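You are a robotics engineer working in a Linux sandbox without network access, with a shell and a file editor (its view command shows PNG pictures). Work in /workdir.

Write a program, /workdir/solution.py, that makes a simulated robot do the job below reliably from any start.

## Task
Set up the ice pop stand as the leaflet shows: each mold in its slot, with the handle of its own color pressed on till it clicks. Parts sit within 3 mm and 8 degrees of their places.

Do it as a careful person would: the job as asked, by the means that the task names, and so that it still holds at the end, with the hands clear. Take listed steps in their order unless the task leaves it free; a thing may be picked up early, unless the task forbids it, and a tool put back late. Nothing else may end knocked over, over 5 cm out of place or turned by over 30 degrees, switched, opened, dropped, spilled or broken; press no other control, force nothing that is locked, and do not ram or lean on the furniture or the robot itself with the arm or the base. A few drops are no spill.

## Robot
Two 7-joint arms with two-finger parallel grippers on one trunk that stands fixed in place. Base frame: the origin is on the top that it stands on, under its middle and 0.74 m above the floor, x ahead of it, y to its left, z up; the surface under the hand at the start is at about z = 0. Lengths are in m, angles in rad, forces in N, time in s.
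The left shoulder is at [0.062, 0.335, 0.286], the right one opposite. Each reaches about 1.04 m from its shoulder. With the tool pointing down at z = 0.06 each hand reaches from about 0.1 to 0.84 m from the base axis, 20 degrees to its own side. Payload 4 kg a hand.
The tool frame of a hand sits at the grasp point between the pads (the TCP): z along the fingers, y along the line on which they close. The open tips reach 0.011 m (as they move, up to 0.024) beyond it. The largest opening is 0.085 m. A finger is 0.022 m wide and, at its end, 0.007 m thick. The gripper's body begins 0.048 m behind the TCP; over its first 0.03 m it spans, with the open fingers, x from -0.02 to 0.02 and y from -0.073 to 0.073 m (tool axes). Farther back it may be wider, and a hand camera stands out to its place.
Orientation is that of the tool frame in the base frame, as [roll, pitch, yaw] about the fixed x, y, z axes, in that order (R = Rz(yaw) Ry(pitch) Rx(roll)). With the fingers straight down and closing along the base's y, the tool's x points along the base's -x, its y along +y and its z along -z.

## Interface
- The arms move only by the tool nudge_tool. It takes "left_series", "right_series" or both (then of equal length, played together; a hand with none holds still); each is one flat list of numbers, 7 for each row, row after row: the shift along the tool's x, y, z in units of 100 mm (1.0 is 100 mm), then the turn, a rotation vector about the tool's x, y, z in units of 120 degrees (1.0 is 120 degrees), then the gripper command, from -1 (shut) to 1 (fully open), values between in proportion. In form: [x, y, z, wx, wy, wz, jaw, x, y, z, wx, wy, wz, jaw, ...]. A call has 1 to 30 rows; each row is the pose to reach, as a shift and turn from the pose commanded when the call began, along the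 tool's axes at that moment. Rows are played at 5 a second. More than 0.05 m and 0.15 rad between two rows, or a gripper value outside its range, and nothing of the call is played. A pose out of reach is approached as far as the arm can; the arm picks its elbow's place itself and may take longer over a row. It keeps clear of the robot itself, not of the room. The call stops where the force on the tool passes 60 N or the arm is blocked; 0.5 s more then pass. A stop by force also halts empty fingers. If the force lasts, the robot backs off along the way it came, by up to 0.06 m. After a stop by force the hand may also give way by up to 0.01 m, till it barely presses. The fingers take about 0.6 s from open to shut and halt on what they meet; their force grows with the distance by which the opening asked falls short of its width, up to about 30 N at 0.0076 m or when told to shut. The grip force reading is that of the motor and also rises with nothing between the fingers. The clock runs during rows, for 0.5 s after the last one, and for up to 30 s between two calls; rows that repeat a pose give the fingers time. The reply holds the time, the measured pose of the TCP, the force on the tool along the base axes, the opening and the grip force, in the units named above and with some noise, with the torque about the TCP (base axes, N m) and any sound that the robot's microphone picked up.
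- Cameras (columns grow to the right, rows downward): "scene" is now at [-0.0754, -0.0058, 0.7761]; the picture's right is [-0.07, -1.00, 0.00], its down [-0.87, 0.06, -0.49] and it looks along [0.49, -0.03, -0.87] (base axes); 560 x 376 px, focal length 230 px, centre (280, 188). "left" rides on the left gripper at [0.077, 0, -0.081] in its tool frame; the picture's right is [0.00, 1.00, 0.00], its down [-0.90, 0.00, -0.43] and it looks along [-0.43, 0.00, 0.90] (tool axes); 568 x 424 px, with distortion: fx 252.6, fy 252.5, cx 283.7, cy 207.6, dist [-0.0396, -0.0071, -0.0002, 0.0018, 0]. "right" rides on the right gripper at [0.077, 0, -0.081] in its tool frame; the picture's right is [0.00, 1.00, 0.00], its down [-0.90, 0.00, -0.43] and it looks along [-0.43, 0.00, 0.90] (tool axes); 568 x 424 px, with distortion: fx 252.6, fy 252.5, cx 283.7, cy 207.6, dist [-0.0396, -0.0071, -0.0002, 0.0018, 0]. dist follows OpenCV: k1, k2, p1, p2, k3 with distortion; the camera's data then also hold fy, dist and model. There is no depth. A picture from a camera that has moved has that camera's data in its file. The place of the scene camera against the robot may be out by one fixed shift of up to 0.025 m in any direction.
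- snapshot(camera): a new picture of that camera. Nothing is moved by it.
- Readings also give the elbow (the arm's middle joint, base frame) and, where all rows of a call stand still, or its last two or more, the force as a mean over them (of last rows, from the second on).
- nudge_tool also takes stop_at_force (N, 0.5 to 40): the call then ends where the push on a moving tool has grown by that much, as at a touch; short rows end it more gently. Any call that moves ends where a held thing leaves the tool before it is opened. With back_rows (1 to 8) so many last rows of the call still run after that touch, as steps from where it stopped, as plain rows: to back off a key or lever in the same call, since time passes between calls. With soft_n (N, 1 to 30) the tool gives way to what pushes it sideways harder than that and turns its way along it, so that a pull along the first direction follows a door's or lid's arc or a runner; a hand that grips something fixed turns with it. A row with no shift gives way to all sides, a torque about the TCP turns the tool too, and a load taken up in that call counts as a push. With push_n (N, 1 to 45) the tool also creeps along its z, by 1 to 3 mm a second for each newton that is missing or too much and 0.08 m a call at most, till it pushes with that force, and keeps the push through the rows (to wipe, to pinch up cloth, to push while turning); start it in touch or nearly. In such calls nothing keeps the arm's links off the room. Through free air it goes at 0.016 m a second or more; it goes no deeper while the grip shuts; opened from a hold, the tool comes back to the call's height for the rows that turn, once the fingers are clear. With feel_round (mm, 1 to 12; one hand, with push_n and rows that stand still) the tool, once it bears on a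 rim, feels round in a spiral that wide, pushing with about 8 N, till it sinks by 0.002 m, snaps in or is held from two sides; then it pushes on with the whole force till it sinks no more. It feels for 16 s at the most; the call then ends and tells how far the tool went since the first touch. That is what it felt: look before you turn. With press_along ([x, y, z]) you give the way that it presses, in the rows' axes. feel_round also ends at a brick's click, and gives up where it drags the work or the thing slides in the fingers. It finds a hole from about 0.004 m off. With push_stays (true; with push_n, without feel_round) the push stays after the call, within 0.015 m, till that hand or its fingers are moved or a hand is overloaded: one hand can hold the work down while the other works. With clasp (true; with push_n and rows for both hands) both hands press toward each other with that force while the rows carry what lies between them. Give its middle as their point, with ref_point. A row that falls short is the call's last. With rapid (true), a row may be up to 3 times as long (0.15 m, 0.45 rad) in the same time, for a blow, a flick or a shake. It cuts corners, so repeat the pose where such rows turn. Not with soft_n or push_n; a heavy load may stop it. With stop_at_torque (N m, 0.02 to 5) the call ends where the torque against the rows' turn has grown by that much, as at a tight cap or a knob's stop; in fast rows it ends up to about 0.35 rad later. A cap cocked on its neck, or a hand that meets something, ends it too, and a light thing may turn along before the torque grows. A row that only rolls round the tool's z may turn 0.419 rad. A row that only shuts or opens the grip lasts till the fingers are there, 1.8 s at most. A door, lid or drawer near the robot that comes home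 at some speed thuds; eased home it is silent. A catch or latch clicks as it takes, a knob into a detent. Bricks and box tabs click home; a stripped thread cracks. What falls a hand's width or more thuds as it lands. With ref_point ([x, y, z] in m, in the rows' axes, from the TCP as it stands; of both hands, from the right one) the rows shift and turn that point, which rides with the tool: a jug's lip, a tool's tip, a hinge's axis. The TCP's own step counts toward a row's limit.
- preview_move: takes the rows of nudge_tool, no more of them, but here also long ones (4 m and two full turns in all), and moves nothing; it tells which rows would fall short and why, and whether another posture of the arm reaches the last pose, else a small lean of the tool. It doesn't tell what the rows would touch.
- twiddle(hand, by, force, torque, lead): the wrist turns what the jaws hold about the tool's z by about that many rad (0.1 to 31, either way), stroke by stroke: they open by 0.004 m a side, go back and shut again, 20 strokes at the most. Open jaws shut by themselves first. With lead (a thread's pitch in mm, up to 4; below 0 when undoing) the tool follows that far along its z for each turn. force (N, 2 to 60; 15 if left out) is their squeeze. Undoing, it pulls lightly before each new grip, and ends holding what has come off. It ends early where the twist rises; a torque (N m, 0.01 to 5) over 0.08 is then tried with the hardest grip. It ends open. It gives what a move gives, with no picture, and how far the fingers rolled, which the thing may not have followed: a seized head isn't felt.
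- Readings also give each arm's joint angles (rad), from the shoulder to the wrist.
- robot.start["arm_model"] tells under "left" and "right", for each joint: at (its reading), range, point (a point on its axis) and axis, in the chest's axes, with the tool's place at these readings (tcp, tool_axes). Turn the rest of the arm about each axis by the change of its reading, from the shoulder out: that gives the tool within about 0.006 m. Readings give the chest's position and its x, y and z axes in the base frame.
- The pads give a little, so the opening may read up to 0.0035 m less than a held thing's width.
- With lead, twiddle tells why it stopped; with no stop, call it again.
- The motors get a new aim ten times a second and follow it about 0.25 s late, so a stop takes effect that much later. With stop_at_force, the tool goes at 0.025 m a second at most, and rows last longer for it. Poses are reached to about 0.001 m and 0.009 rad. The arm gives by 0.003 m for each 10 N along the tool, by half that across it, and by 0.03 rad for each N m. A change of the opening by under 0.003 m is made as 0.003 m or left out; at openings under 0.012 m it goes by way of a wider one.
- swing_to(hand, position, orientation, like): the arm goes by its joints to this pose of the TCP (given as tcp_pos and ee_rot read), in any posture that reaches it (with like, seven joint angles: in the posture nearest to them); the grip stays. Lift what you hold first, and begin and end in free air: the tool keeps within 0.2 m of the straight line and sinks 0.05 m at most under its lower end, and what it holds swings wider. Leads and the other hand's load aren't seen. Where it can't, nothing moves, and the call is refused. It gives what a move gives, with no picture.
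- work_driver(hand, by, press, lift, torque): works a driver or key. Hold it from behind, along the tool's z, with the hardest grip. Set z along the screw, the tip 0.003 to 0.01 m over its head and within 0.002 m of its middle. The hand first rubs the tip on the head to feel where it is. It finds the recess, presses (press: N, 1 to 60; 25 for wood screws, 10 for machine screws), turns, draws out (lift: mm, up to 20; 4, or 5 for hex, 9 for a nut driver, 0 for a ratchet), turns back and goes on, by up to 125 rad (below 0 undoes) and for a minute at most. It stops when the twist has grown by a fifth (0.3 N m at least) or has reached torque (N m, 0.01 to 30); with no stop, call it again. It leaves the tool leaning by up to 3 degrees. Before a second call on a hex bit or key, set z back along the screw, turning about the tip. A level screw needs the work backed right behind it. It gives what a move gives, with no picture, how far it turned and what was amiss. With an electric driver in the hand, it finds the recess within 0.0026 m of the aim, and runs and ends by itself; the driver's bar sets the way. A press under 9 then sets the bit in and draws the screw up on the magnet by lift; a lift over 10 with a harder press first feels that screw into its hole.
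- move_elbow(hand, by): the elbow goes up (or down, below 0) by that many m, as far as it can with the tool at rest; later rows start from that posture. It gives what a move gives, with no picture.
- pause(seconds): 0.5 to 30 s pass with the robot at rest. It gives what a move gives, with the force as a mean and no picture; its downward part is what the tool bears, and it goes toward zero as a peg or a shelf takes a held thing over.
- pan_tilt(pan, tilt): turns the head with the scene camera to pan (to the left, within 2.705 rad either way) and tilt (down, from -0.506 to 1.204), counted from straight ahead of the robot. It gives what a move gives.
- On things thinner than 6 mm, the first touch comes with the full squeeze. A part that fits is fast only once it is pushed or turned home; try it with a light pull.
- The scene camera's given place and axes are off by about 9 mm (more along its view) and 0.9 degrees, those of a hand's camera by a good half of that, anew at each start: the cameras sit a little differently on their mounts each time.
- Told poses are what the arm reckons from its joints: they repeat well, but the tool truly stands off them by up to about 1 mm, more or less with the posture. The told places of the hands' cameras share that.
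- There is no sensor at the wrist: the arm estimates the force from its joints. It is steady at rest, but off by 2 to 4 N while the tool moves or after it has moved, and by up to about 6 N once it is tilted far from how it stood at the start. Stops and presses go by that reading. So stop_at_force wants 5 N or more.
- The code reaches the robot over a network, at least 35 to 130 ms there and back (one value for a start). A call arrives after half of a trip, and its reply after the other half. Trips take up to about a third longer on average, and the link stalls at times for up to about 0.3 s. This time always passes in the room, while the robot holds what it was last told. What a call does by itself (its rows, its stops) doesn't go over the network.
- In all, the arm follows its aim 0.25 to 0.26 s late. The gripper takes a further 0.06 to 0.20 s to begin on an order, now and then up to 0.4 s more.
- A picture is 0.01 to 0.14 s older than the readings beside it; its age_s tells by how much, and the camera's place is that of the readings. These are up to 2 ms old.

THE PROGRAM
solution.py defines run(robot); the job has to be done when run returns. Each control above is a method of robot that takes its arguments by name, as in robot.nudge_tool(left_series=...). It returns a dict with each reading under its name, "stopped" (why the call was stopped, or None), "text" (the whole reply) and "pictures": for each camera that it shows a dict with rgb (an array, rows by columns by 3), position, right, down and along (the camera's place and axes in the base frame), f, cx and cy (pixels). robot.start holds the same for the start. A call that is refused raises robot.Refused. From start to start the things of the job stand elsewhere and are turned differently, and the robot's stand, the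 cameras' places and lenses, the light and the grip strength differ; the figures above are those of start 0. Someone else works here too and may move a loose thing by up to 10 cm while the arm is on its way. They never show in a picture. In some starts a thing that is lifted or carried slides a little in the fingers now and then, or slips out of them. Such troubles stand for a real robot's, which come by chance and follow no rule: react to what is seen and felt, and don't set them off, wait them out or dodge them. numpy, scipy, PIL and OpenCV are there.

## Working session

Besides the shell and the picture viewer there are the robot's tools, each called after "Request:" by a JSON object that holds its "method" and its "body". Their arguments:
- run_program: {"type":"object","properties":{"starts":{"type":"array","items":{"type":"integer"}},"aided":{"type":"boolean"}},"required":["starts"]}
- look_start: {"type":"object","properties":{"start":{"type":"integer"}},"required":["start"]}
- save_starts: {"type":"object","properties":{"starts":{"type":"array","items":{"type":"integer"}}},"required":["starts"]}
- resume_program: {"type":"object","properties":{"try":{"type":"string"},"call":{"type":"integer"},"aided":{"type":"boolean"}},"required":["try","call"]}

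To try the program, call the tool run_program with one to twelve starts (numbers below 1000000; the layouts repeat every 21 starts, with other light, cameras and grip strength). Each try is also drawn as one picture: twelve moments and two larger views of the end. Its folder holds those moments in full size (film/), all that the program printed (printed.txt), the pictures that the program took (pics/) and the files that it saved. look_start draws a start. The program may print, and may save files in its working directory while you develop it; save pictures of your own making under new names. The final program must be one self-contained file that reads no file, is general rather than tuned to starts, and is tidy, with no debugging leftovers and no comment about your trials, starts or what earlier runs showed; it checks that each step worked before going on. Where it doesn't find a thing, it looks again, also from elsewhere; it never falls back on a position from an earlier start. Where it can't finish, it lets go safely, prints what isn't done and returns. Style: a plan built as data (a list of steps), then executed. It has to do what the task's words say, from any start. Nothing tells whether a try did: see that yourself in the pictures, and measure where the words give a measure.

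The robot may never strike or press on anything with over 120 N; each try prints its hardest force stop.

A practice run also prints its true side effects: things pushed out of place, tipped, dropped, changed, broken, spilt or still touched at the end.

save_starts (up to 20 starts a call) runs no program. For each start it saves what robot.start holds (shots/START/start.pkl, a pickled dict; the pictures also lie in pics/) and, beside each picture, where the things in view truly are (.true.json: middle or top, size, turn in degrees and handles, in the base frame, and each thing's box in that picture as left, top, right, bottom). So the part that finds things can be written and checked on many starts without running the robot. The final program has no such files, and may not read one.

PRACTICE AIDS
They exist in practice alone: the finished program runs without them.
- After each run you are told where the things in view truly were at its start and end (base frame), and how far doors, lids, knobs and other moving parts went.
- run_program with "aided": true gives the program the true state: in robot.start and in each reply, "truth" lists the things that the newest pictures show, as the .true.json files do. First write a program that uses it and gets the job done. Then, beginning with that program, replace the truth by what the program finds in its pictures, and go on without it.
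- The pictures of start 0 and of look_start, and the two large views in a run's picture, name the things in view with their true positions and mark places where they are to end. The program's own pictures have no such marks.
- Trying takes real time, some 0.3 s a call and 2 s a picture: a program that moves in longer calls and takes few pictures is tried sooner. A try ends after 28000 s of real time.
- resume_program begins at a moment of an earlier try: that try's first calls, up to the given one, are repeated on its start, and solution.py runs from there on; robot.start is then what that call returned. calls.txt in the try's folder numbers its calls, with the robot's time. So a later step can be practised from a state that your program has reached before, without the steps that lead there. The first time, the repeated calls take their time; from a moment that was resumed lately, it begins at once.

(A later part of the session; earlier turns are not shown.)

```bash
cd /workdir && cat src/e_view.py src/f_stand.py src/g_fixtures.py
```

```text
# ---------------------------------------------------------------- pictures

class Camera:
    """What has been learnt about one camera: its offset from its told place, and its white."""

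    def __init__(self, name):
        self.name, self.fix, self.white = name, np.eye(4), np.ones(3)


def told_pose(picture):
    axes = Rotation.from_matrix(np.c_[picture["right"], picture["down"], picture["along"]])
    return frame(axes.as_matrix(), picture["position"])


class View:
    """A picture freed of lens distortion, with the robot as it stood when it was taken."""

    def __init__(self, picture, camera, robot, tools):
        self.camera, self.robot, self.tools = camera, robot, tools
        self.K = np.array([[picture["f"], 0, picture["cx"]], [0, picture.get("fy", picture["f"]), picture["cy"]], Z])
        self.rgb = cv2.undistort(picture["rgb"], self.K, np.array(picture.get("dist", np.zeros(5)))) / np.float32(255)
        self.size = np.array(self.rgb.shape[1::-1])
        self.told = told_pose(picture)
        self.pale = cv2.GaussianBlur(self.rgb.min(2), (0, 0), 0.6)

    @property
    def pose(self):
        return self.told @ self.camera.fix

    @property
    def eye(self):
        return self.pose[:3, 3]

    @cached_property
    def paint(self):
        return paints(self.rgb, self.camera.white)

    @cached_property
    def veil(self):
        """The pixels in which the robot hides the table."""
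        uv = grid(np.arange(2, self.size[1], 5), np.arange(2, self.size[0], 5))[:, ::-1]
        rays = self.rays(uv)
        ends = self.eye + rays * np.minimum(self.eye[2] / np.maximum(-rays[:, 2:], 0.01), 1)
        coarse = self.robot.hide(self.eye, ends, MM).reshape(len(range(2, self.size[1], 5)), -1)
        return cv2.resize(coarse.astype(np.uint8), tuple(self.size), interpolation=cv2.INTER_NEAREST) > 0

    def rays(self, uv):
        return unit(np.c_[uv, np.ones(len(uv))] @ np.linalg.inv(self.K).T @ self.pose[:3, :3].T)

    def project(self, P, T=np.eye(4), pose=None):
        """Pixels of the points P of a body at T; T and the camera's pose may be batches."""
        h = carry(frame(self.K) @ inv(self.pose if pose is None else pose) @ T, P)
        return np.where(h[..., 2:] > 0.01, h[..., :2] / np.maximum(h[..., 2:], 0.01), -1000.0)

    def within(self, uv, border=3):
        return ((uv >= border) & (uv < self.size - 1 - border)).all(-1)

    def shows(self, P, blockers=Solids.boxes()):
        """Whether the points lie in the picture with nothing in front of them."""
        return self.within(self.project(P)) & ~(self.robot + blockers).hide(self.eye, P, MM)

    def pick(self, image, uv):
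        """The nearest pixels."""
        u, v = np.moveaxis(np.clip(uv + 0.5, 0, self.size - 1).astype(int), -1, 0)
        return image[v, u]

    @staticmethod
    def scan(image, uv, normals, offsets):
        """Profiles of the image through the pixels uv along the normals."""
        lines = (uv[:, None] + offsets[:, None] * normals[:, None]).astype(np.float32)
        if not len(lines):
            return np.zeros(lines.shape[:2] + image.shape[2:])
        return cv2.remap(image, lines, None, cv2.INTER_LINEAR, borderMode=cv2.BORDER_REPLICATE)


def solve(misses, spread, step, slack):
    """Robust least squares: the step, about as large as `spread` at most, that makes the misses (pixels) small."""
    size = len(spread)
    for _ in range(4):
        r = misses(step + np.vstack([np.zeros(size), 1e-6 * np.eye(size)]))
        J = (r[1:] - r[0]) / 1e-6 * spread[:, None]
        weighted = J / (1 + (r[0] / slack) ** 2) / (2 * slack) ** 2
        step = step - spread * np.linalg.solve(weighted @ J.T + np.eye(size), weighted @ r[0] + step / spread)
    return step


class Marks:
    """Edges found in one view: points of a body, and where the picture shows them."""

    def __init__(self, view, points, normals, pixels, found):
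        self.view, self.sought = view, len(found)
        self.points, self.normals, self.pixels = points[found], normals[found], pixels[found]

    def misses(self, T, pose=None):
        return ((self.view.project(self.points, T, pose) - self.pixels) * self.normals).sum(-1)


class Fit:
    """A pose fitted to the edges that `measure` finds; a held body's pose is in its holder's tool frame."""

    def __init__(self, start, views, measure, spread, reaches, holder=None):
        anchors = [np.eye(4) if holder is None else view.tools[holder.name] for view in views]

        def misses(step):
            return np.concatenate([m.misses(A @ nudged(start, step)) for m, A in zip(self.marks, anchors)], -1)

        step = np.zeros(6)
        for reach in reaches:
            self.marks = [measure(view, A @ nudged(start, step), reach) for view, A in zip(views, anchors)]
            step = solve(misses, spread, step, max(0.5, reach / 4))
        self.pose = nudged(start, step)
        self.sought = np.array([m.sought for m in self.marks])
        self.hits = np.array([(np.abs(m.misses(A @ self.pose)) < 1.3).sum() for m, A in zip(self.marks, anchors)])
        self.support = self.hits.sum() / (self.sought.sum() + 10)
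        self.merit = self.hits.sum() * self.support ** 2
        self.refuted = self.sought[-1] > 25 and self.hits[-1] < 0.3 * self.sought[-1]
        self.good = self.support > 0.5 and not self.refuted


FLAT = np.array([0.02, 0.02, 1e-5, 1e-5, 1e-5, 0.2])


def placed(places):
    """Poses on the table from (x, y, degrees); at 0 degrees a thing's x points to the robot's right."""
    places = np.asarray(places, float)
    return shift(places * [1, 1, 0]) @ spin(Z, places[..., 2] - 90)


def place_of(T):
    return np.array([T[0, 3], T[1, 3], np.degrees(np.arctan2(T[1, 1], T[0, 1]))])


def best_place(score, middle, reach, step):
    """The pose on the table with the highest score, sought from coarse to fine, and that score."""
    middle, reach, step = np.array([middle, reach, step], float)
    for _ in range(3):
        places = middle + grid(*(np.arange(-r, r + s / 2, s) for r, s in zip(reach, step)))
        values = np.concatenate([score(placed(some)) for some in np.array_split(places, len(places) // 2000 + 1)])
        middle, reach, step = places[values.argmax()], step, step / 3
    return placed(middle), values.max()


def outline(half_x, half_y, z, spacing, corner=5):
    """Points (m) along the sides of a rectangle given in mm, and their outward normals."""
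    rows = [(t, s * half_y, z, 0, s, 0) for s in (1, -1)
            for t in np.linspace(corner - half_x, half_x - corner, int(2 * half_x / spacing) + 1)]
    rows += [(s * half_x, t, z, s, 0, 0) for s in (1, -1)
             for t in np.linspace(corner - half_y, half_y - corner, int(2 * half_y / spacing) + 1)]
    rows = np.array(rows, float)
    return rows[:, :3] * MM, rows[:, 3:]


def white_edges(view, T, reach, points, outward, blockers=Solids.boxes()):
    """Where a flat white face ends near the points of its outline."""
    shown = view.shows(carry(T, points), blockers) & view.shows(carry(T, points - 3 * MM * outward), blockers)
    points, outward = points[shown], outward[shown]
    uv, rows = view.project(points, T), np.arange(len(points))
    normals = unit(view.project(points + MM * np.cross(Z, outward), T) - uv)[:, ::-1] * [-1, 1]
    offsets = np.arange(-reach - 1, reach + 1.1, 0.25)
    profile = view.scan(view.pale, uv, normals, offsets)
    fall = profile[:, :-8] - profile[:, 8:]
    white = profile[:, :-8] > 0.75 * profile.max(1, keepdims=True)
    best = (np.minimum(fall, 0.3) * white + 0.1 * fall).argmax(1)
    peak = np.maximum(fall - 0.5 * fall[rows, best, None], 0) * (np.abs(np.arange(fall.shape[1]) - best[:, None]) < 7)
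    offset = peak @ offsets[4:-4] / (peak.sum(1) + 1e-9)
    return Marks(view, points, normals, uv + offset[:, None] * normals, fall[rows, best] > 0.04)
# ---------------------------------------------------------------- the stand

class Stand:
    """The stand: x along its rows to the right, y from its front row to its back row, z up from the table."""

    TOP = 0.048
    SLOTS = np.array([(x, y, 0) for y in (31, -31) for x in (-72, 0, 72)]) * MM
    BODY = Solids.boxes(*((-117, 117, a, b, 0, 48) for a, b in ((-60, -43), (-19, 19), (43, 60))),
                        *((a, b, -60, 60, 0, 48) for a, b in ((-117, -94), (-50, -22), (22, 50), (94, 117))))
    RIM, HOLE = outline(117, 60, 48, 5), outline(21.65, 11.95, 48, 4)
    EDGES = np.vstack([RIM[0], (SLOTS[:, None] + HOLE[0]).reshape(-1, 3)])
    OUTWARD = np.vstack([RIM[1], np.tile(-HOLE[1], (6, 1))])

    @classmethod
    def match(cls, view, middle, reach, patches=()):
        """A rough pose from the white top with its darker holes, and from `patches` (colour, points) on it."""
        points, outward = cls.EDGES[::6], cls.OUTWARD[::6] * 7 * MM
        pale = cv2.GaussianBlur(view.pale, (0, 0), 1.0)

        def score(T):
            inner, outer = view.project(points - outward, T), view.project(points + outward, T)
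            step = (view.pick(pale, inner) - view.pick(pale, outer)) * (view.within(inner) & view.within(outer))
            painted = sum(view.pick(view.paint[colour], view.project(P, T)).mean(-1) for colour, P in patches)
            return np.clip(step, -0.2, 0.2).mean(-1) / 0.2 + painted / 6

        return best_place(score, (*middle, 0), (*reach, 36), (0.008, 0.008, 6))

    @classmethod
    def edges(cls, view, T, reach, blockers=Solids.boxes()):
        return white_edges(view, T, reach, cls.EDGES, cls.OUTWARD, blockers)

    @classmethod
    def calibrate(cls, views, middle):
        """Finds the camera's true place on its mount, and the stand, from views of the empty stand."""
        camera = views[0].camera
        camera.fix = np.eye(4)
        loose = np.array([0.02, 0.02, 0.02, 0.05, 0.05, 0.2])
        fits = [Fit(cls.match(view, middle, (0.13, 0.13))[0], [view], cls.edges, loose, (8, 6, 4, 3, 2)) for view in views]
        start = placed(place_of(fits[-1].pose))
        marks = [fit.marks[0] for fit in fits]

        def misses(step):
            fix, T = nudged(np.eye(4), step[..., :6]), nudged(start, step[..., 6:])
            return [m.misses(T, m.view.told @ fix) for m in marks]

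        step = np.zeros(12)
        for slack in (12, 4, 1.5, 0.5):
            step = solve(lambda s: np.concatenate(misses(s), -1), np.r_[[0.008] * 3, [0.015] * 3, FLAT], step, slack)
        camera.fix, T = nudged(np.eye(4), step[:6]), nudged(start, step[6:])
        agreement = [(np.abs(r) < 1.3).sum() / (m.sought + 10) for r, m in zip(misses(step), marks)]
        camera.white = cls.white(views, T)
        return T, np.array(agreement)

    @classmethod
    def white(cls, views, T):
        """The colour in which the views show its white top."""
        top = cls.EDGES - 4 * MM * cls.OUTWARD
        return np.median(np.vstack([view.pick(view.rgb, view.project(top, T)) for view in views]), 0).clip(0.1)
# ---------------------------------------------------------------- table, trays and leaflet

def match_table(view):
    """The pose of the wooden top, which is more strongly tinted than all round it."""
    points, outward = outline(550, 380, 0, 30)
    tint = cv2.GaussianBlur(1 - view.rgb.min(2) / (view.rgb.max(2) + 0.02), (0, 0), 1.0)

    def score(T):
        pairs = [[view.project(points + s * d * outward, T) for s in (-1, 1)] for d in (0.012, 0.03)]
        steps = [(view.pick(tint, inner) - view.pick(tint, outer)) * view.within(outer) for inner, outer in pairs]
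        return np.clip(steps, -0.2, 0.2).mean((0, 2)) / 0.2

    return best_place(score, (0.33, 0, 0), (0.12, 0.2, 4), (0.01, 0.01, 2))


def tray_solids(posts):
    """A tray with its rim and six posts (for handles) or collars (for molds)."""
    a, b, height = (9.5, 5.5, 36) if posts else (23, 13, 12)
    return Solids.boxes((-135, 135, -85, 85, 0, 4), (-135, -131, -85, 85, 0, 14), (131, 135, -85, 85, 0, 14),
                        (-135, 135, -85, -81, 0, 14), (-135, 135, 81, 85, 0, 14),
                        *((x - a, x + a, y - b, y + b, 0, height) for x in (-88, 0, 88) for y in (-42, 42)))


def match_tray(views, middle):
    """The pose of a grey tray on the wood."""
    points, outward = outline(135, 85, 14, 14)
    tints = [np.minimum(1 - view.rgb.min(2) / (view.rgb.max(2) + 0.02), 0.5) for view in views]
    tints = [np.where(view.veil, np.nan, cv2.GaussianBlur(tint, (0, 0), 1.0)) for view, tint in zip(views, tints)]

    def score(T, gaps):
        steps = []
        for view, tint in zip(views, tints):
            inner, outer = (view.project(points + gap * outward, T) for gap in gaps)
            step = np.clip(view.pick(tint, outer) - view.pick(tint, inner), -0.25, 0.25)
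            steps.append(np.nan_to_num(step) * view.within(inner) * view.within(outer))
        return np.mean(steps, (0, 2)) / 0.25

    T, value = best_place(partial(score, gaps=(-0.008, 0.014)), (*middle, 0), (0.12, 0.12, 30), (0.012, 0.012, 6))
    return best_place(partial(score, gaps=(-0.002, 0.002)), place_of(T), (0.012, 0.012, 4), (0.003, 0.003, 1))[0], value


class Leaflet:
    """The leaflet, a tent of card; its panel "from above" shows which colour goes in which slot."""

    FACE = shift((0, -0.093, 0)) @ spin(X, 70)
    PATCHES = np.array([(x, y, 0) for y in (82, 47) for x in (82, 123, 164)]) * MM
    BODY = (Solids.boxes((-210, 210, 0, 284, -6, 1)).at(FACE) + Solids.boxes((-210, 210, 0, 284, -6, 1)).at(FLIP @ FACE)
            + Solids.boxes((-210, 210, -45, 45, 0, 130)))

    @classmethod
    def read(cls, view, middle):
        """Its pose, the colours of the slots, and how sure the least sure of them is."""
        paint = np.stack([view.paint[colour] for colour in COLOURS], -1)
        painted = paint.max(2)
        inside = carry(cls.FACE, (cls.PATCHES[:, None] + grid([-9, 0, 9], [-4, 4], [0]) * MM).reshape(-1, 3))
        between = carry(cls.FACE, np.vstack([cls.PATCHES + [0, s * 0.0175, 0] for s in (1, -1)]
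                                            + [cls.PATCHES + [s * 0.0205, 0, 0] for s in (1, -1)]))

        def shares(T):
            return view.pick(paint, view.project(inside, T)).reshape(T.shape[:-2] + (6, 6, 6)).mean(-2)

        def score(T):
            share = shares(T)
            return share.max(-1).mean(-1) + share.max(-2).mean(-1) - view.pick(painted, view.project(between, T)).mean(-1)

        T = best_place(score, (*middle, 0), (0.08, 0.18, 24), (0.007, 0.007, 8))[0]
        share = shares(T)
        slots, colours = linear_sum_assignment(-share)
        return T, [COLOURS[k] for k in colours], share[slots, colours].min()

    @classmethod
    def align(cls, T, views, blockers):
        """Its pose from the edges of the card."""
        points, outward = outline(210, 142, 0, 8)
        points = points + 0.142 * Y
        edges = partial(white_edges, points=points[points[:, 1] < 0.15], outward=outward[points[:, 1] < 0.15], blockers=blockers)
        fit = Fit(T @ cls.FACE, views, edges, FLAT, (14, 10, 6, 4, 3))
        note("leaflet aligned", place_of(T) * [1e3, 1e3, 1], place_of(fit.pose @ inv(cls.FACE)) * [1e3, 1e3, 1], fit.hits, fit.sought)
        return fit.pose @ inv(cls.FACE) if fit.support > 0.35 else T
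```

```bash
cd /workdir && cat src/h_colour.py src/h_kinds.py src/i_parts.py src/j_bench.py
```

```text
# ---------------------------------------------------------------- colours

COLOURS = ("red", "orange", "yellow", "green", "blue", "purple")


def paints(rgb, white):
    """For each colour, how much every pixel looks like it: 0 to 1, with 0.5 at the border of the class."""
    glare = np.interp((rgb[..., 0] > 0.98).mean(), [0.03, 0.2], [0, 1])
    rgb = cv2.GaussianBlur(rgb, (0, 0), 0.7)
    clipped = np.clip((rgb.max(2) - 0.92) / 0.06, 0, 1)
    rgb = rgb * (white.max() / white).astype(np.float32)
    hue, tint, light = np.moveaxis(cv2.cvtColor(rgb, cv2.COLOR_RGB2HSV), -1, 0)
    tint = tint * light / (light + 0.02)
    redness = rgb[..., 0] - rgb[..., 1]

    def band(low, high, soft):
        return ((high - low) / 2 - np.abs((hue - (low + high) / 2 + 180) % 360 - 180)) / soft

    # The wood has the hue of the orange parts, but less tint and, at its reddest, less red over green.
    wood = redness[(band(22, 40, 1) > 0) & (tint > 0.4) & (tint < 0.64)]
    reddest = np.percentile(wood, 98) if len(wood) > 5000 else 0.3
    vivid = np.maximum((tint - 0.72) / 0.14, (redness - np.minimum(0.47 * light + 0.01, max(reddest, 0.22) + 0.035)) / 0.1)
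    bright_yellow = np.minimum((hue - 45) / 12, (tint - 0.35 - 0.25 * glare) / 0.3)
    margins = {"red": (band(-18, 11, 10), (tint - 0.4 + 0.1 * clipped) / 0.3),
               "orange": (band(11, 36, 8), vivid),
               "yellow": (band(36, 70, 10), np.maximum((tint - 0.68) / 0.2, bright_yellow)),
               "green": (band(75, 150, 30), (tint - 0.25 + 0.08 * clipped) / 0.3),
               "blue": (band(190 - 25 * clipped, 245, 25), (tint - 0.25 + 0.12 * clipped) / 0.3),
               "purple": (band(250, 335, 30), (tint - 0.22 + 0.08 * clipped) / 0.3)}
    return {name: np.clip(0.5 + np.minimum(*pair), 0, 1).astype(np.float32) for name, pair in margins.items()}
# ---------------------------------------------------------------- molds and handles

class Kind:
    """The shape of a part about its middle (z up when installed, x along its width) and the ways to grip it.

    Sizes are in mm, heights from the part's lower end. A pinch is (closing axis, height, width, depths of
    the finger tips beyond that height, rolls about the part's z that the pads can even out, cost, whether
    the part can be installed with it). `pauses` are the heights over its seat at which the part is looked
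    at on its way in.
    """

    def __init__(self, name, length, hulls, boxes, pinches, pauses):
        self.name, self.pauses = name, np.array(pauses) * MM
        middle = Z * length / 2 * MM
        self.hulls = [loft(*sections) - middle for sections in hulls]
        self.solids = Solids.boxes(*boxes).at(shift(-middle))
        self.skin = self.solids.skin(0.012)
        corners = np.vstack([hull[1::4] for hull in self.hulls])
        self.cloud = np.vstack([corners * [0.85, 0.8, 0.98], np.outer(np.linspace(-0.8, 0.8, 9), middle)])
        self.core = self.cloud * [0.7, 0.7, 0.9]
        columns = []
        for axis, height, width, depths, rolls, cost, final in pinches:
            lean, depth, side, roll, play = grid(np.arange(-168, 181, 12), depths, [0, 180], rolls, [10, 5]).T
            hold = inv(shift(height * MM * Z - middle) @ spin(axis, lean) @ spin(Z, side + 90 * axis[0]) @ DOWN
                       @ shift(np.outer(depth * MM - finger_tip(width * MM), Z)))
            costs = cost + (max(depths) - depth) / 8 + np.abs(roll) / 6 + 0.8 * (10 - play)
            fits = final & (np.abs(lean) < 40)
            columns.append((spin(Z, roll) @ inv(hold), hold, np.full(len(hold), width * MM), (width + play) * MM,
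                            costs + np.where(fits, np.abs(lean) / 30, 0), fits))
        self.grasps, self.holds, self.widths, self.openings, self.costs, self.final = map(np.concatenate, zip(*columns))


MOLD = Kind("mold", 82,
            hulls=[[(18.5, 8.5, 3, 0), (23, 13, 5, 82)]],
            boxes=[(-20, 20, -10, 10, 0, 28), (-21.5, 21.5, -11.5, 11.5, 28, 55), (-23, 23, -13, 13, 55, 82)],
            pinches=[(Y, 74, 26, [14], [0], 0, True), (X, 74, 46, [14], [0], 1, True),
                     *((X, z, 38 + z / 9, [2, 5, 8, 12], [0, -12, 12], abs(z - 32) / 30, False) for z in (4, 18, 32, 46, 60, 76)),
                     *((Y, z, 18 + z / 9, [2, 8, 14], [0], abs(z - 32) / 30, False) for z in (4, 18, 32, 46, 60, 76))],
            pauses=[49])
HANDLE = Kind("handle", 102,
              hulls=[[(4, 1.5, 1, 0), (6, 2, 1.5, 4), (6, 2, 1.5, 50)],
                     [(17.5, 8, 3, 49), (19.5, 9.5, 3, 51), (19.5, 9.5, 3, 56)],
                     [(25, 15, 3, 55), (27, 17, 3, 61)],
                     [(8, 4.75, 4, 60), (11.5, 5.3, 4, 90), (10.5, 5.3, 4, 97.5), (6, 4, 2, 102)]],
              boxes=[(-6, 6, -2, 2, 0, 49), (-19.5, 19.5, -9.5, 9.5, 49, 55), (-27, 27, -17, 17, 55, 61),
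                     (-9.5, 9.5, -5, 5, 61, 78), (-11.5, 11.5, -5.3, 5.3, 78, 102)],
              pinches=[(Y, 86, 10.6, [16, 19], [0], 0, True), (X, 86, 23, [16, 19], [0], 2.5, True),
                       (X, 57, 54, [2, 7, 12], [0], 0, False), (Y, 57, 34, [2, 7, 12], [0], 0, False),
                       *((X, z, 12, [3, 5, 7, 10], [0, -15, 15], (40 - z) / 25, False) for z in (4, 12, 22, 31)),
                       *((Y, z, 4, [3, 5, 7, 10], [0], (40 - z) / 25, False) for z in (4, 12, 22, 31)),
                       *((X, z, 23, [0, 3, 6], [0], 1, False) for z in (78, 94)),
                       *((Y, z, 10.6, [0, 5, 10], [0], 1, False) for z in (78, 94))],
              pauses=[65, 16])
class Part:
    """One mold or handle: where it is believed to be, and how to see it."""

    # How far a pose may be from its estimate: anywhere, where it was last seen, or between the pads.
    FREE = np.array([0.01, 0.01, 0.01, 0.2, 0.2, 0.2])
    KNOWN = np.array([0.001, 0.001, 0.001, 0.03, 0.03, 0.03])
    HELD = np.array([0.004, 0.001, 0.004, 0.04, 0.12, 0.04])

    def __init__(self, kind, colour):
        self.kind, self.colour, self.name = kind, colour, f"{colour} {kind.name}"
        self.place = self.last_seen = self.holder = self.twin = self.slot = None
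        self.installed = self.clicked = False
        self.doubts, self.alarms = np.zeros(len(kind.grasps)), 0

    @property
    def pose(self):
        return self.place if self.holder is None else self.holder.pose @ self.holder.hold

    def lose(self):
        if self.pose is not None:
            self.last_seen = self.pose[:3, 3] * [1, 1, 0]
        if self.holder is not None:
            self.holder.load = None
        self.place, self.holder, self.installed = None, None, False

    def doubt(self, grasp):
        """Makes this grasp and those like it less attractive."""
        distance, angle = apart(self.kind.grasps, self.kind.grasps[grasp])
        self.doubts += 2.5 * ((distance < 0.012) & (angle < 20))

    def solids(self):
        return Solids.boxes() if self.pose is None else self.kind.solids.at(self.pose)

    def contour(self, view, T):
        """Points of the part that lie on its outline in the view, their pixels and outward normals."""
        rings = []
        for hull in self.kind.hulls:
            uv = view.project(hull, T)
            order = cv2.convexHull(uv.astype(np.float32), returnPoints=False)[:, 0]
            if len(order) < 3 or np.abs(uv).max() >= 1000:
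                return np.zeros((0, 3)), np.zeros((0, 2)), np.zeros((0, 2))
            order = np.r_[order, order[0]]
            sides = np.diff(uv[order], axis=0)
            rings.append((hull[order], uv[order[:-1]], unit(sides)[:, ::-1] * [1, -1], np.linalg.norm(sides, axis=1)))
        outline = []
        for k, (corners, _, normals, lengths) in enumerate(rings):
            run = np.r_[0, np.cumsum(lengths)]
            at = np.arange(1, run[-1], max(2.5, run[-1] / 120))
            points = np.stack([np.interp(at, run, c) for c in corners.T], 1)
            uv, normals = view.project(points, T), normals[np.searchsorted(run, at) - 1]
            clear = np.ones(len(at), bool)
            for _, starts, outward, _ in rings[:k] + rings[k + 1:]:
                for probe in (uv, uv + 3 * normals):
                    clear &= (probe @ outward.T - (starts * outward).sum(1)).max(1) > 0
            outline.append((points[clear], uv[clear], normals[clear]))
        return (np.vstack(column) for column in zip(*outline))

    def edges(self, view, T, reach, blockers):
        """Where the part's colour ends near each visible point of its outline."""
        points, uv, normals = self.contour(view, T)
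        P = carry(T, points)
        depth = np.linalg.norm(P - view.eye, axis=1, keepdims=True)
        shown = view.shows(P, blockers) & view.shows(view.eye + depth * view.rays(uv - 2 * normals), blockers)
        shown &= ~self.twin.solids().hide(view.eye, view.eye + view.rays(uv + 3 * normals), MM)
        points, uv, normals = points[shown], uv[shown], normals[shown]
        offsets = np.arange(-reach - 3.5, reach + 3.6, 0.5)
        paint, rgb = (view.scan(image, uv, normals, offsets) for image in (view.paint[self.colour], view.rgb))
        offsets, rows = offsets[3:-3], np.arange(len(uv))
        slope = rgb[:, 2:-4] - rgb[:, 4:-2]
        fall = paint[:, :-6] - paint[:, 6:]
        best = (fall + np.minimum(np.linalg.norm(slope, axis=2), 0.2) - 0.3 * np.abs(offsets) / reach).argmax(1)
        contrast = np.maximum((slope * unit(rgb[rows, best + 1] - rgb[rows, best + 6])[:, None]).sum(2), 0)
        offset = offsets[best]
        for _ in range(2):
            weight = contrast ** 2 * np.exp(-(offsets - offset[:, None]) ** 2 / 2.5) + 1e-12
            offset = weight @ offsets / weight.sum(1)
        found = (fall[rows, best] > 0.3) & (reach > 2 or self.fills(view, T, blockers))
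        return Marks(view, points, normals, uv + offset[:, None] * normals, found)

    def fills(self, view, T, blockers):
        """Whether the part's colour fills its outline, and is not just the blend at another thing's border."""
        core = carry(T, self.kind.core)
        painted = view.pick(view.paint[self.colour], view.project(core))[view.shows(core, blockers)] > 0.4
        return len(painted) < 4 or painted.mean() > 0.35

    def fit(self, start, views, blockers, spread=FREE, reaches=(8, 5, 3, 2), holder=None):
        return Fit(start, views, partial(self.edges, blockers=blockers), spread, reaches, holder)

    def traces(self, views):
        """Masks of the part's colour, and a function that tells how far poses stick out of them."""
        masks, fields = [], []
        for view in views:
            mask = view.paint[self.colour] > 0.5
            spots = np.argwhere(mask)
            twin = self.twin.solids().hide(view.eye, view.eye + view.rays(spots[:, ::-1]), MM)
            mask[tuple(spots[twin].T)] = False
            unknown = view.veil | (np.max(list(view.paint.values()), 0) > 0.5)
            mask = cv2.morphologyEx((mask & ~view.veil).astype(np.uint8), cv2.MORPH_OPEN, np.ones((2, 2)))
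            mask = cv2.morphologyEx(mask, cv2.MORPH_CLOSE, np.ones((3, 3)))
            field = 1 - 1 / (1 + cv2.distanceTransform(1 - mask, cv2.DIST_L2, 3) / 4)
            field[unknown] = np.minimum(field[unknown], 0.5)
            field[[0, -1]] = field[:, [0, -1]] = 0.5
            masks.append(mask)
            fields.append(field)

        def misfit(T, points=self.kind.cloud):
            return np.mean([view.pick(field, view.project(points, T)).mean(-1) for view, field in zip(views, fields)], 0)

        return masks, misfit

    @staticmethod
    def blobs(view, mask, area):
        """The downward rays through the mask's blobs of at least that area (pixels), and the blobs' areas."""
        _, _, stats, middles = cv2.connectedComponentsWithStats(mask)
        rays, areas = view.rays(middles[1:]), stats[1:, cv2.CC_STAT_AREA]
        keep = (areas > area) & (rays[:, 2] < -0.15)
        return rays[keep], areas[keep]

    def glimpses(self, view):
        """Spots on the table at which the view shows the part's colour, each with how much of it (m^2)."""
        rays, areas = self.blobs(view, self.traces([view])[0][0], 15)
        ranges = (0.025 - view.eye[2]) / rays[:, 2]
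        return zip(view.eye + rays * ranges[:, None], areas * (ranges / view.K[0, 0]) ** 2)

    def search(self, views, blockers, allowed):
        """The best fit anywhere in the views where `allowed(points)` holds; None if nothing has its colour."""
        masks, misfit = self.traces(views)
        rays = [self.blobs(view, mask, 60)[0] for view, mask in zip(views, masks)]
        spots = np.vstack([view.eye + r * (height - view.eye[2]) / r[:, 2:] for view, r in zip(views, rays)
                           for height in np.arange(0.015, 0.15, 0.012)])
        spots = spots[allowed(spots)]
        spots = spots[np.argsort(misfit(shift(spots), 0.006 * grid([-1, 1], [-1, 1], [-1, 1])))]
        fits = []
        while len(spots) and len(fits) < 12 and not any(fit.support > 0.75 for fit in fits):
            fits += [self.fit(T, views, blockers) for T in self.guesses(spots[0], misfit)]
            spots = spots[np.linalg.norm(spots - spots[0], axis=1) > 0.04]
        return max(fits, key=lambda fit: fit.merit, default=None)

    def fit_held(self, views, blockers):
        """The part's pose in the hand, sought more widely if it is not where it was."""
        arm = self.holder
        fits = [self.fit(arm.hold, views, blockers, self.HELD, holder=arm)]
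        if fits[0].support < 0.7:
            x, z, angle = grid([-0.012, 0, 0.012], [-0.012, 0, 0.012], np.arange(-45, 46, 15)).T
            pads = shift(0.012 * Z)
            holds = np.concatenate([shift(np.c_[x, 0 * x, z]) @ pads @ spin(Y, angle) @ inv(pads) @ arm.hold,
                                    inv(self.kind.grasps[np.abs(self.kind.widths - arm.gap - 0.002) < 0.004])])
            misfit = self.traces(views[-1:])[1](views[-1].tools[arm.name] @ holds)
            fits += [self.fit(T, views, blockers, self.HELD, (14, 10, 6, 3, 2), arm) for T in holds[np.argsort(misfit)[:10]]]
        return max(fits, key=lambda fit: fit.merit * (1.1 if fit is fits[0] else 1))

    def guesses(self, spot, misfit):
        """Three unlike poses near the spot that keep the part inside its colour, by a random search."""
        yaw, tilt, roll = grid(np.arange(0, 360, 20), [0, 0, 75, 90, 108, 180], [0, 0, 90]).T
        poses = nudged(shift(spot) @ spin(Z, yaw) @ spin(X, tilt) @ spin(Z, roll), RANDOM.normal(size=(len(yaw), 6)) * 0.005)
        for size, count in ((1, 160), (1, 80), (0.8, 50), (0.6, 30), (0.5, 20), (0.4, 14), (0.3, 10), (0.2, 10), (0.15, 3)):
            steps = RANDOM.normal(size=(max(500 // len(poses), 3), len(poses), 6)) * size * [.012, .012, .012, .15, .15, .2]
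            steps[0] = 0
            tries = nudged(poses, steps)
            tries[..., 2, 3] -= np.minimum(carry(tries, self.kind.cloud)[..., 2].min(-1), 0)
            costs = misfit(tries)
            poses, costs = tries[costs.argmin(0), np.arange(len(poses))], costs.min(0)
            poses = poses[np.argsort(costs)]
            alike = (poses[:, :3, 2] @ poses[:, :3, 2].T > 0.95) & (np.abs(poses[:, :3, 0] @ poses[:, :3, 0].T) > 0.93)
            poses = poses[np.argsort(np.tril(alike, -1).sum(1) > (2 if count > 20 else 0), kind="stable")[:count]]
        return poses
# ---------------------------------------------------------------- what is known of the work place

class Bench:
    """The poses of everything on the table, and the obstacles that follow from them."""

    OVERHEAD = 0.11

    def __init__(self):
        self.table = self.stand = self.leaflet = None
        self.trays = []
        self.parts = [Part(kind, colour) for kind in (MOLD, HANDLE) for colour in COLOURS]
        for part, twin in zip(self.parts, self.parts[6:] + self.parts[:6]):
            part.twin = twin

    def walls(self):
        """The trunk, the head, the leaflet and the room: nothing goes high up, or past the table's back or right edge."""
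        x, y = self.table[:2, 3] / MM
        head = np.array([-0.05, 0, 0.78])
        unread = Solids.boxes((x + 140, x + 370, y - 290, y + 290, 0, 150), (x + 200, x + 310, y - 290, y + 290, 0, 275))
        return Solids.join([TRUNK, Solids.rod(head, head, 0.11), unread if self.leaflet is None else Leaflet.BODY.at(self.leaflet),
                            Solids.boxes((-900, 1200, -1200, 1200, 840, 1000), (x + 385, 1200, -1200, 1200, -100, 1000),
                                         (-900, 1200, y - 575, -1200, -100, 1000))])

    def airspace(self):
        """The obstacles for travelling, which happens above everything that may stand on the table."""
        layer = Solids.boxes((-100, 800, -900, 900, -100, self.OVERHEAD / MM))
        return Solids.join([self.walls(), layer] + [part.solids() for part in self.parts if part.holder is None])

    def ground(self):
        return Solids.join([Solids.boxes((-100, 800, -900, 900, -100, 0))] + [tray[:1] for tray in self.trays])

    def fixtures(self):
        return Solids.join([Stand.BODY.at(self.stand)] + [tray[1:] for tray in self.trays])

    def things(self, *without):
        return Solids.join([self.fixtures()] + [part.solids() for part in self.parts if part not in without])

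    def lost(self):
        return [part for part in self.parts if part.pose is None]

    def neighbours(self, part):
        """The loose parts close to this one, nearest first."""
        loose = [p for p in self.parts if p is not part and p.pose is not None and not p.installed]
        distances = {p: apart(p.pose, part.pose)[0] for p in loose if part.pose is not None}
        return sorted((p for p in distances if distances[p] < 0.13), key=distances.get)

    def on_table(self, P):
        x, y, _ = carry(inv(self.table), P).T
        return (np.abs(x) < 0.57) & (np.abs(y) < 0.4) & (self.walls().distance(P) > 0.004)

    def move_stand(self, T):
        for part in self.parts:
            if part.installed:
                part.place = T @ inv(self.stand) @ part.place
        self.stand = T

    def seat(self, part, like=None):
        """Where the part belongs; of its two ways round, the one nearer to the pose `like`."""
        T = self.stand @ shift(Stand.SLOTS[part.slot] + 0.049 * Z)
        if part.kind is HANDLE:
            T = T @ shift(0.037 * Z)
        return T @ FLIP if like is not None and T[:3, 0] @ like[:3, 0] < 0 else T

    def settle(self, part, pose):
        """Takes note of where a part was seen to rest, and of whether that is its seat."""
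        distance, angle = apart(pose, self.seat(part, pose))
        if part.kind is MOLD:
            part.installed = distance < 0.005 and angle < 8
        else:
            part.installed = part.clicked and distance < 0.008 and angle < 12
        part.place = self.seat(part) if part.installed else pose
```

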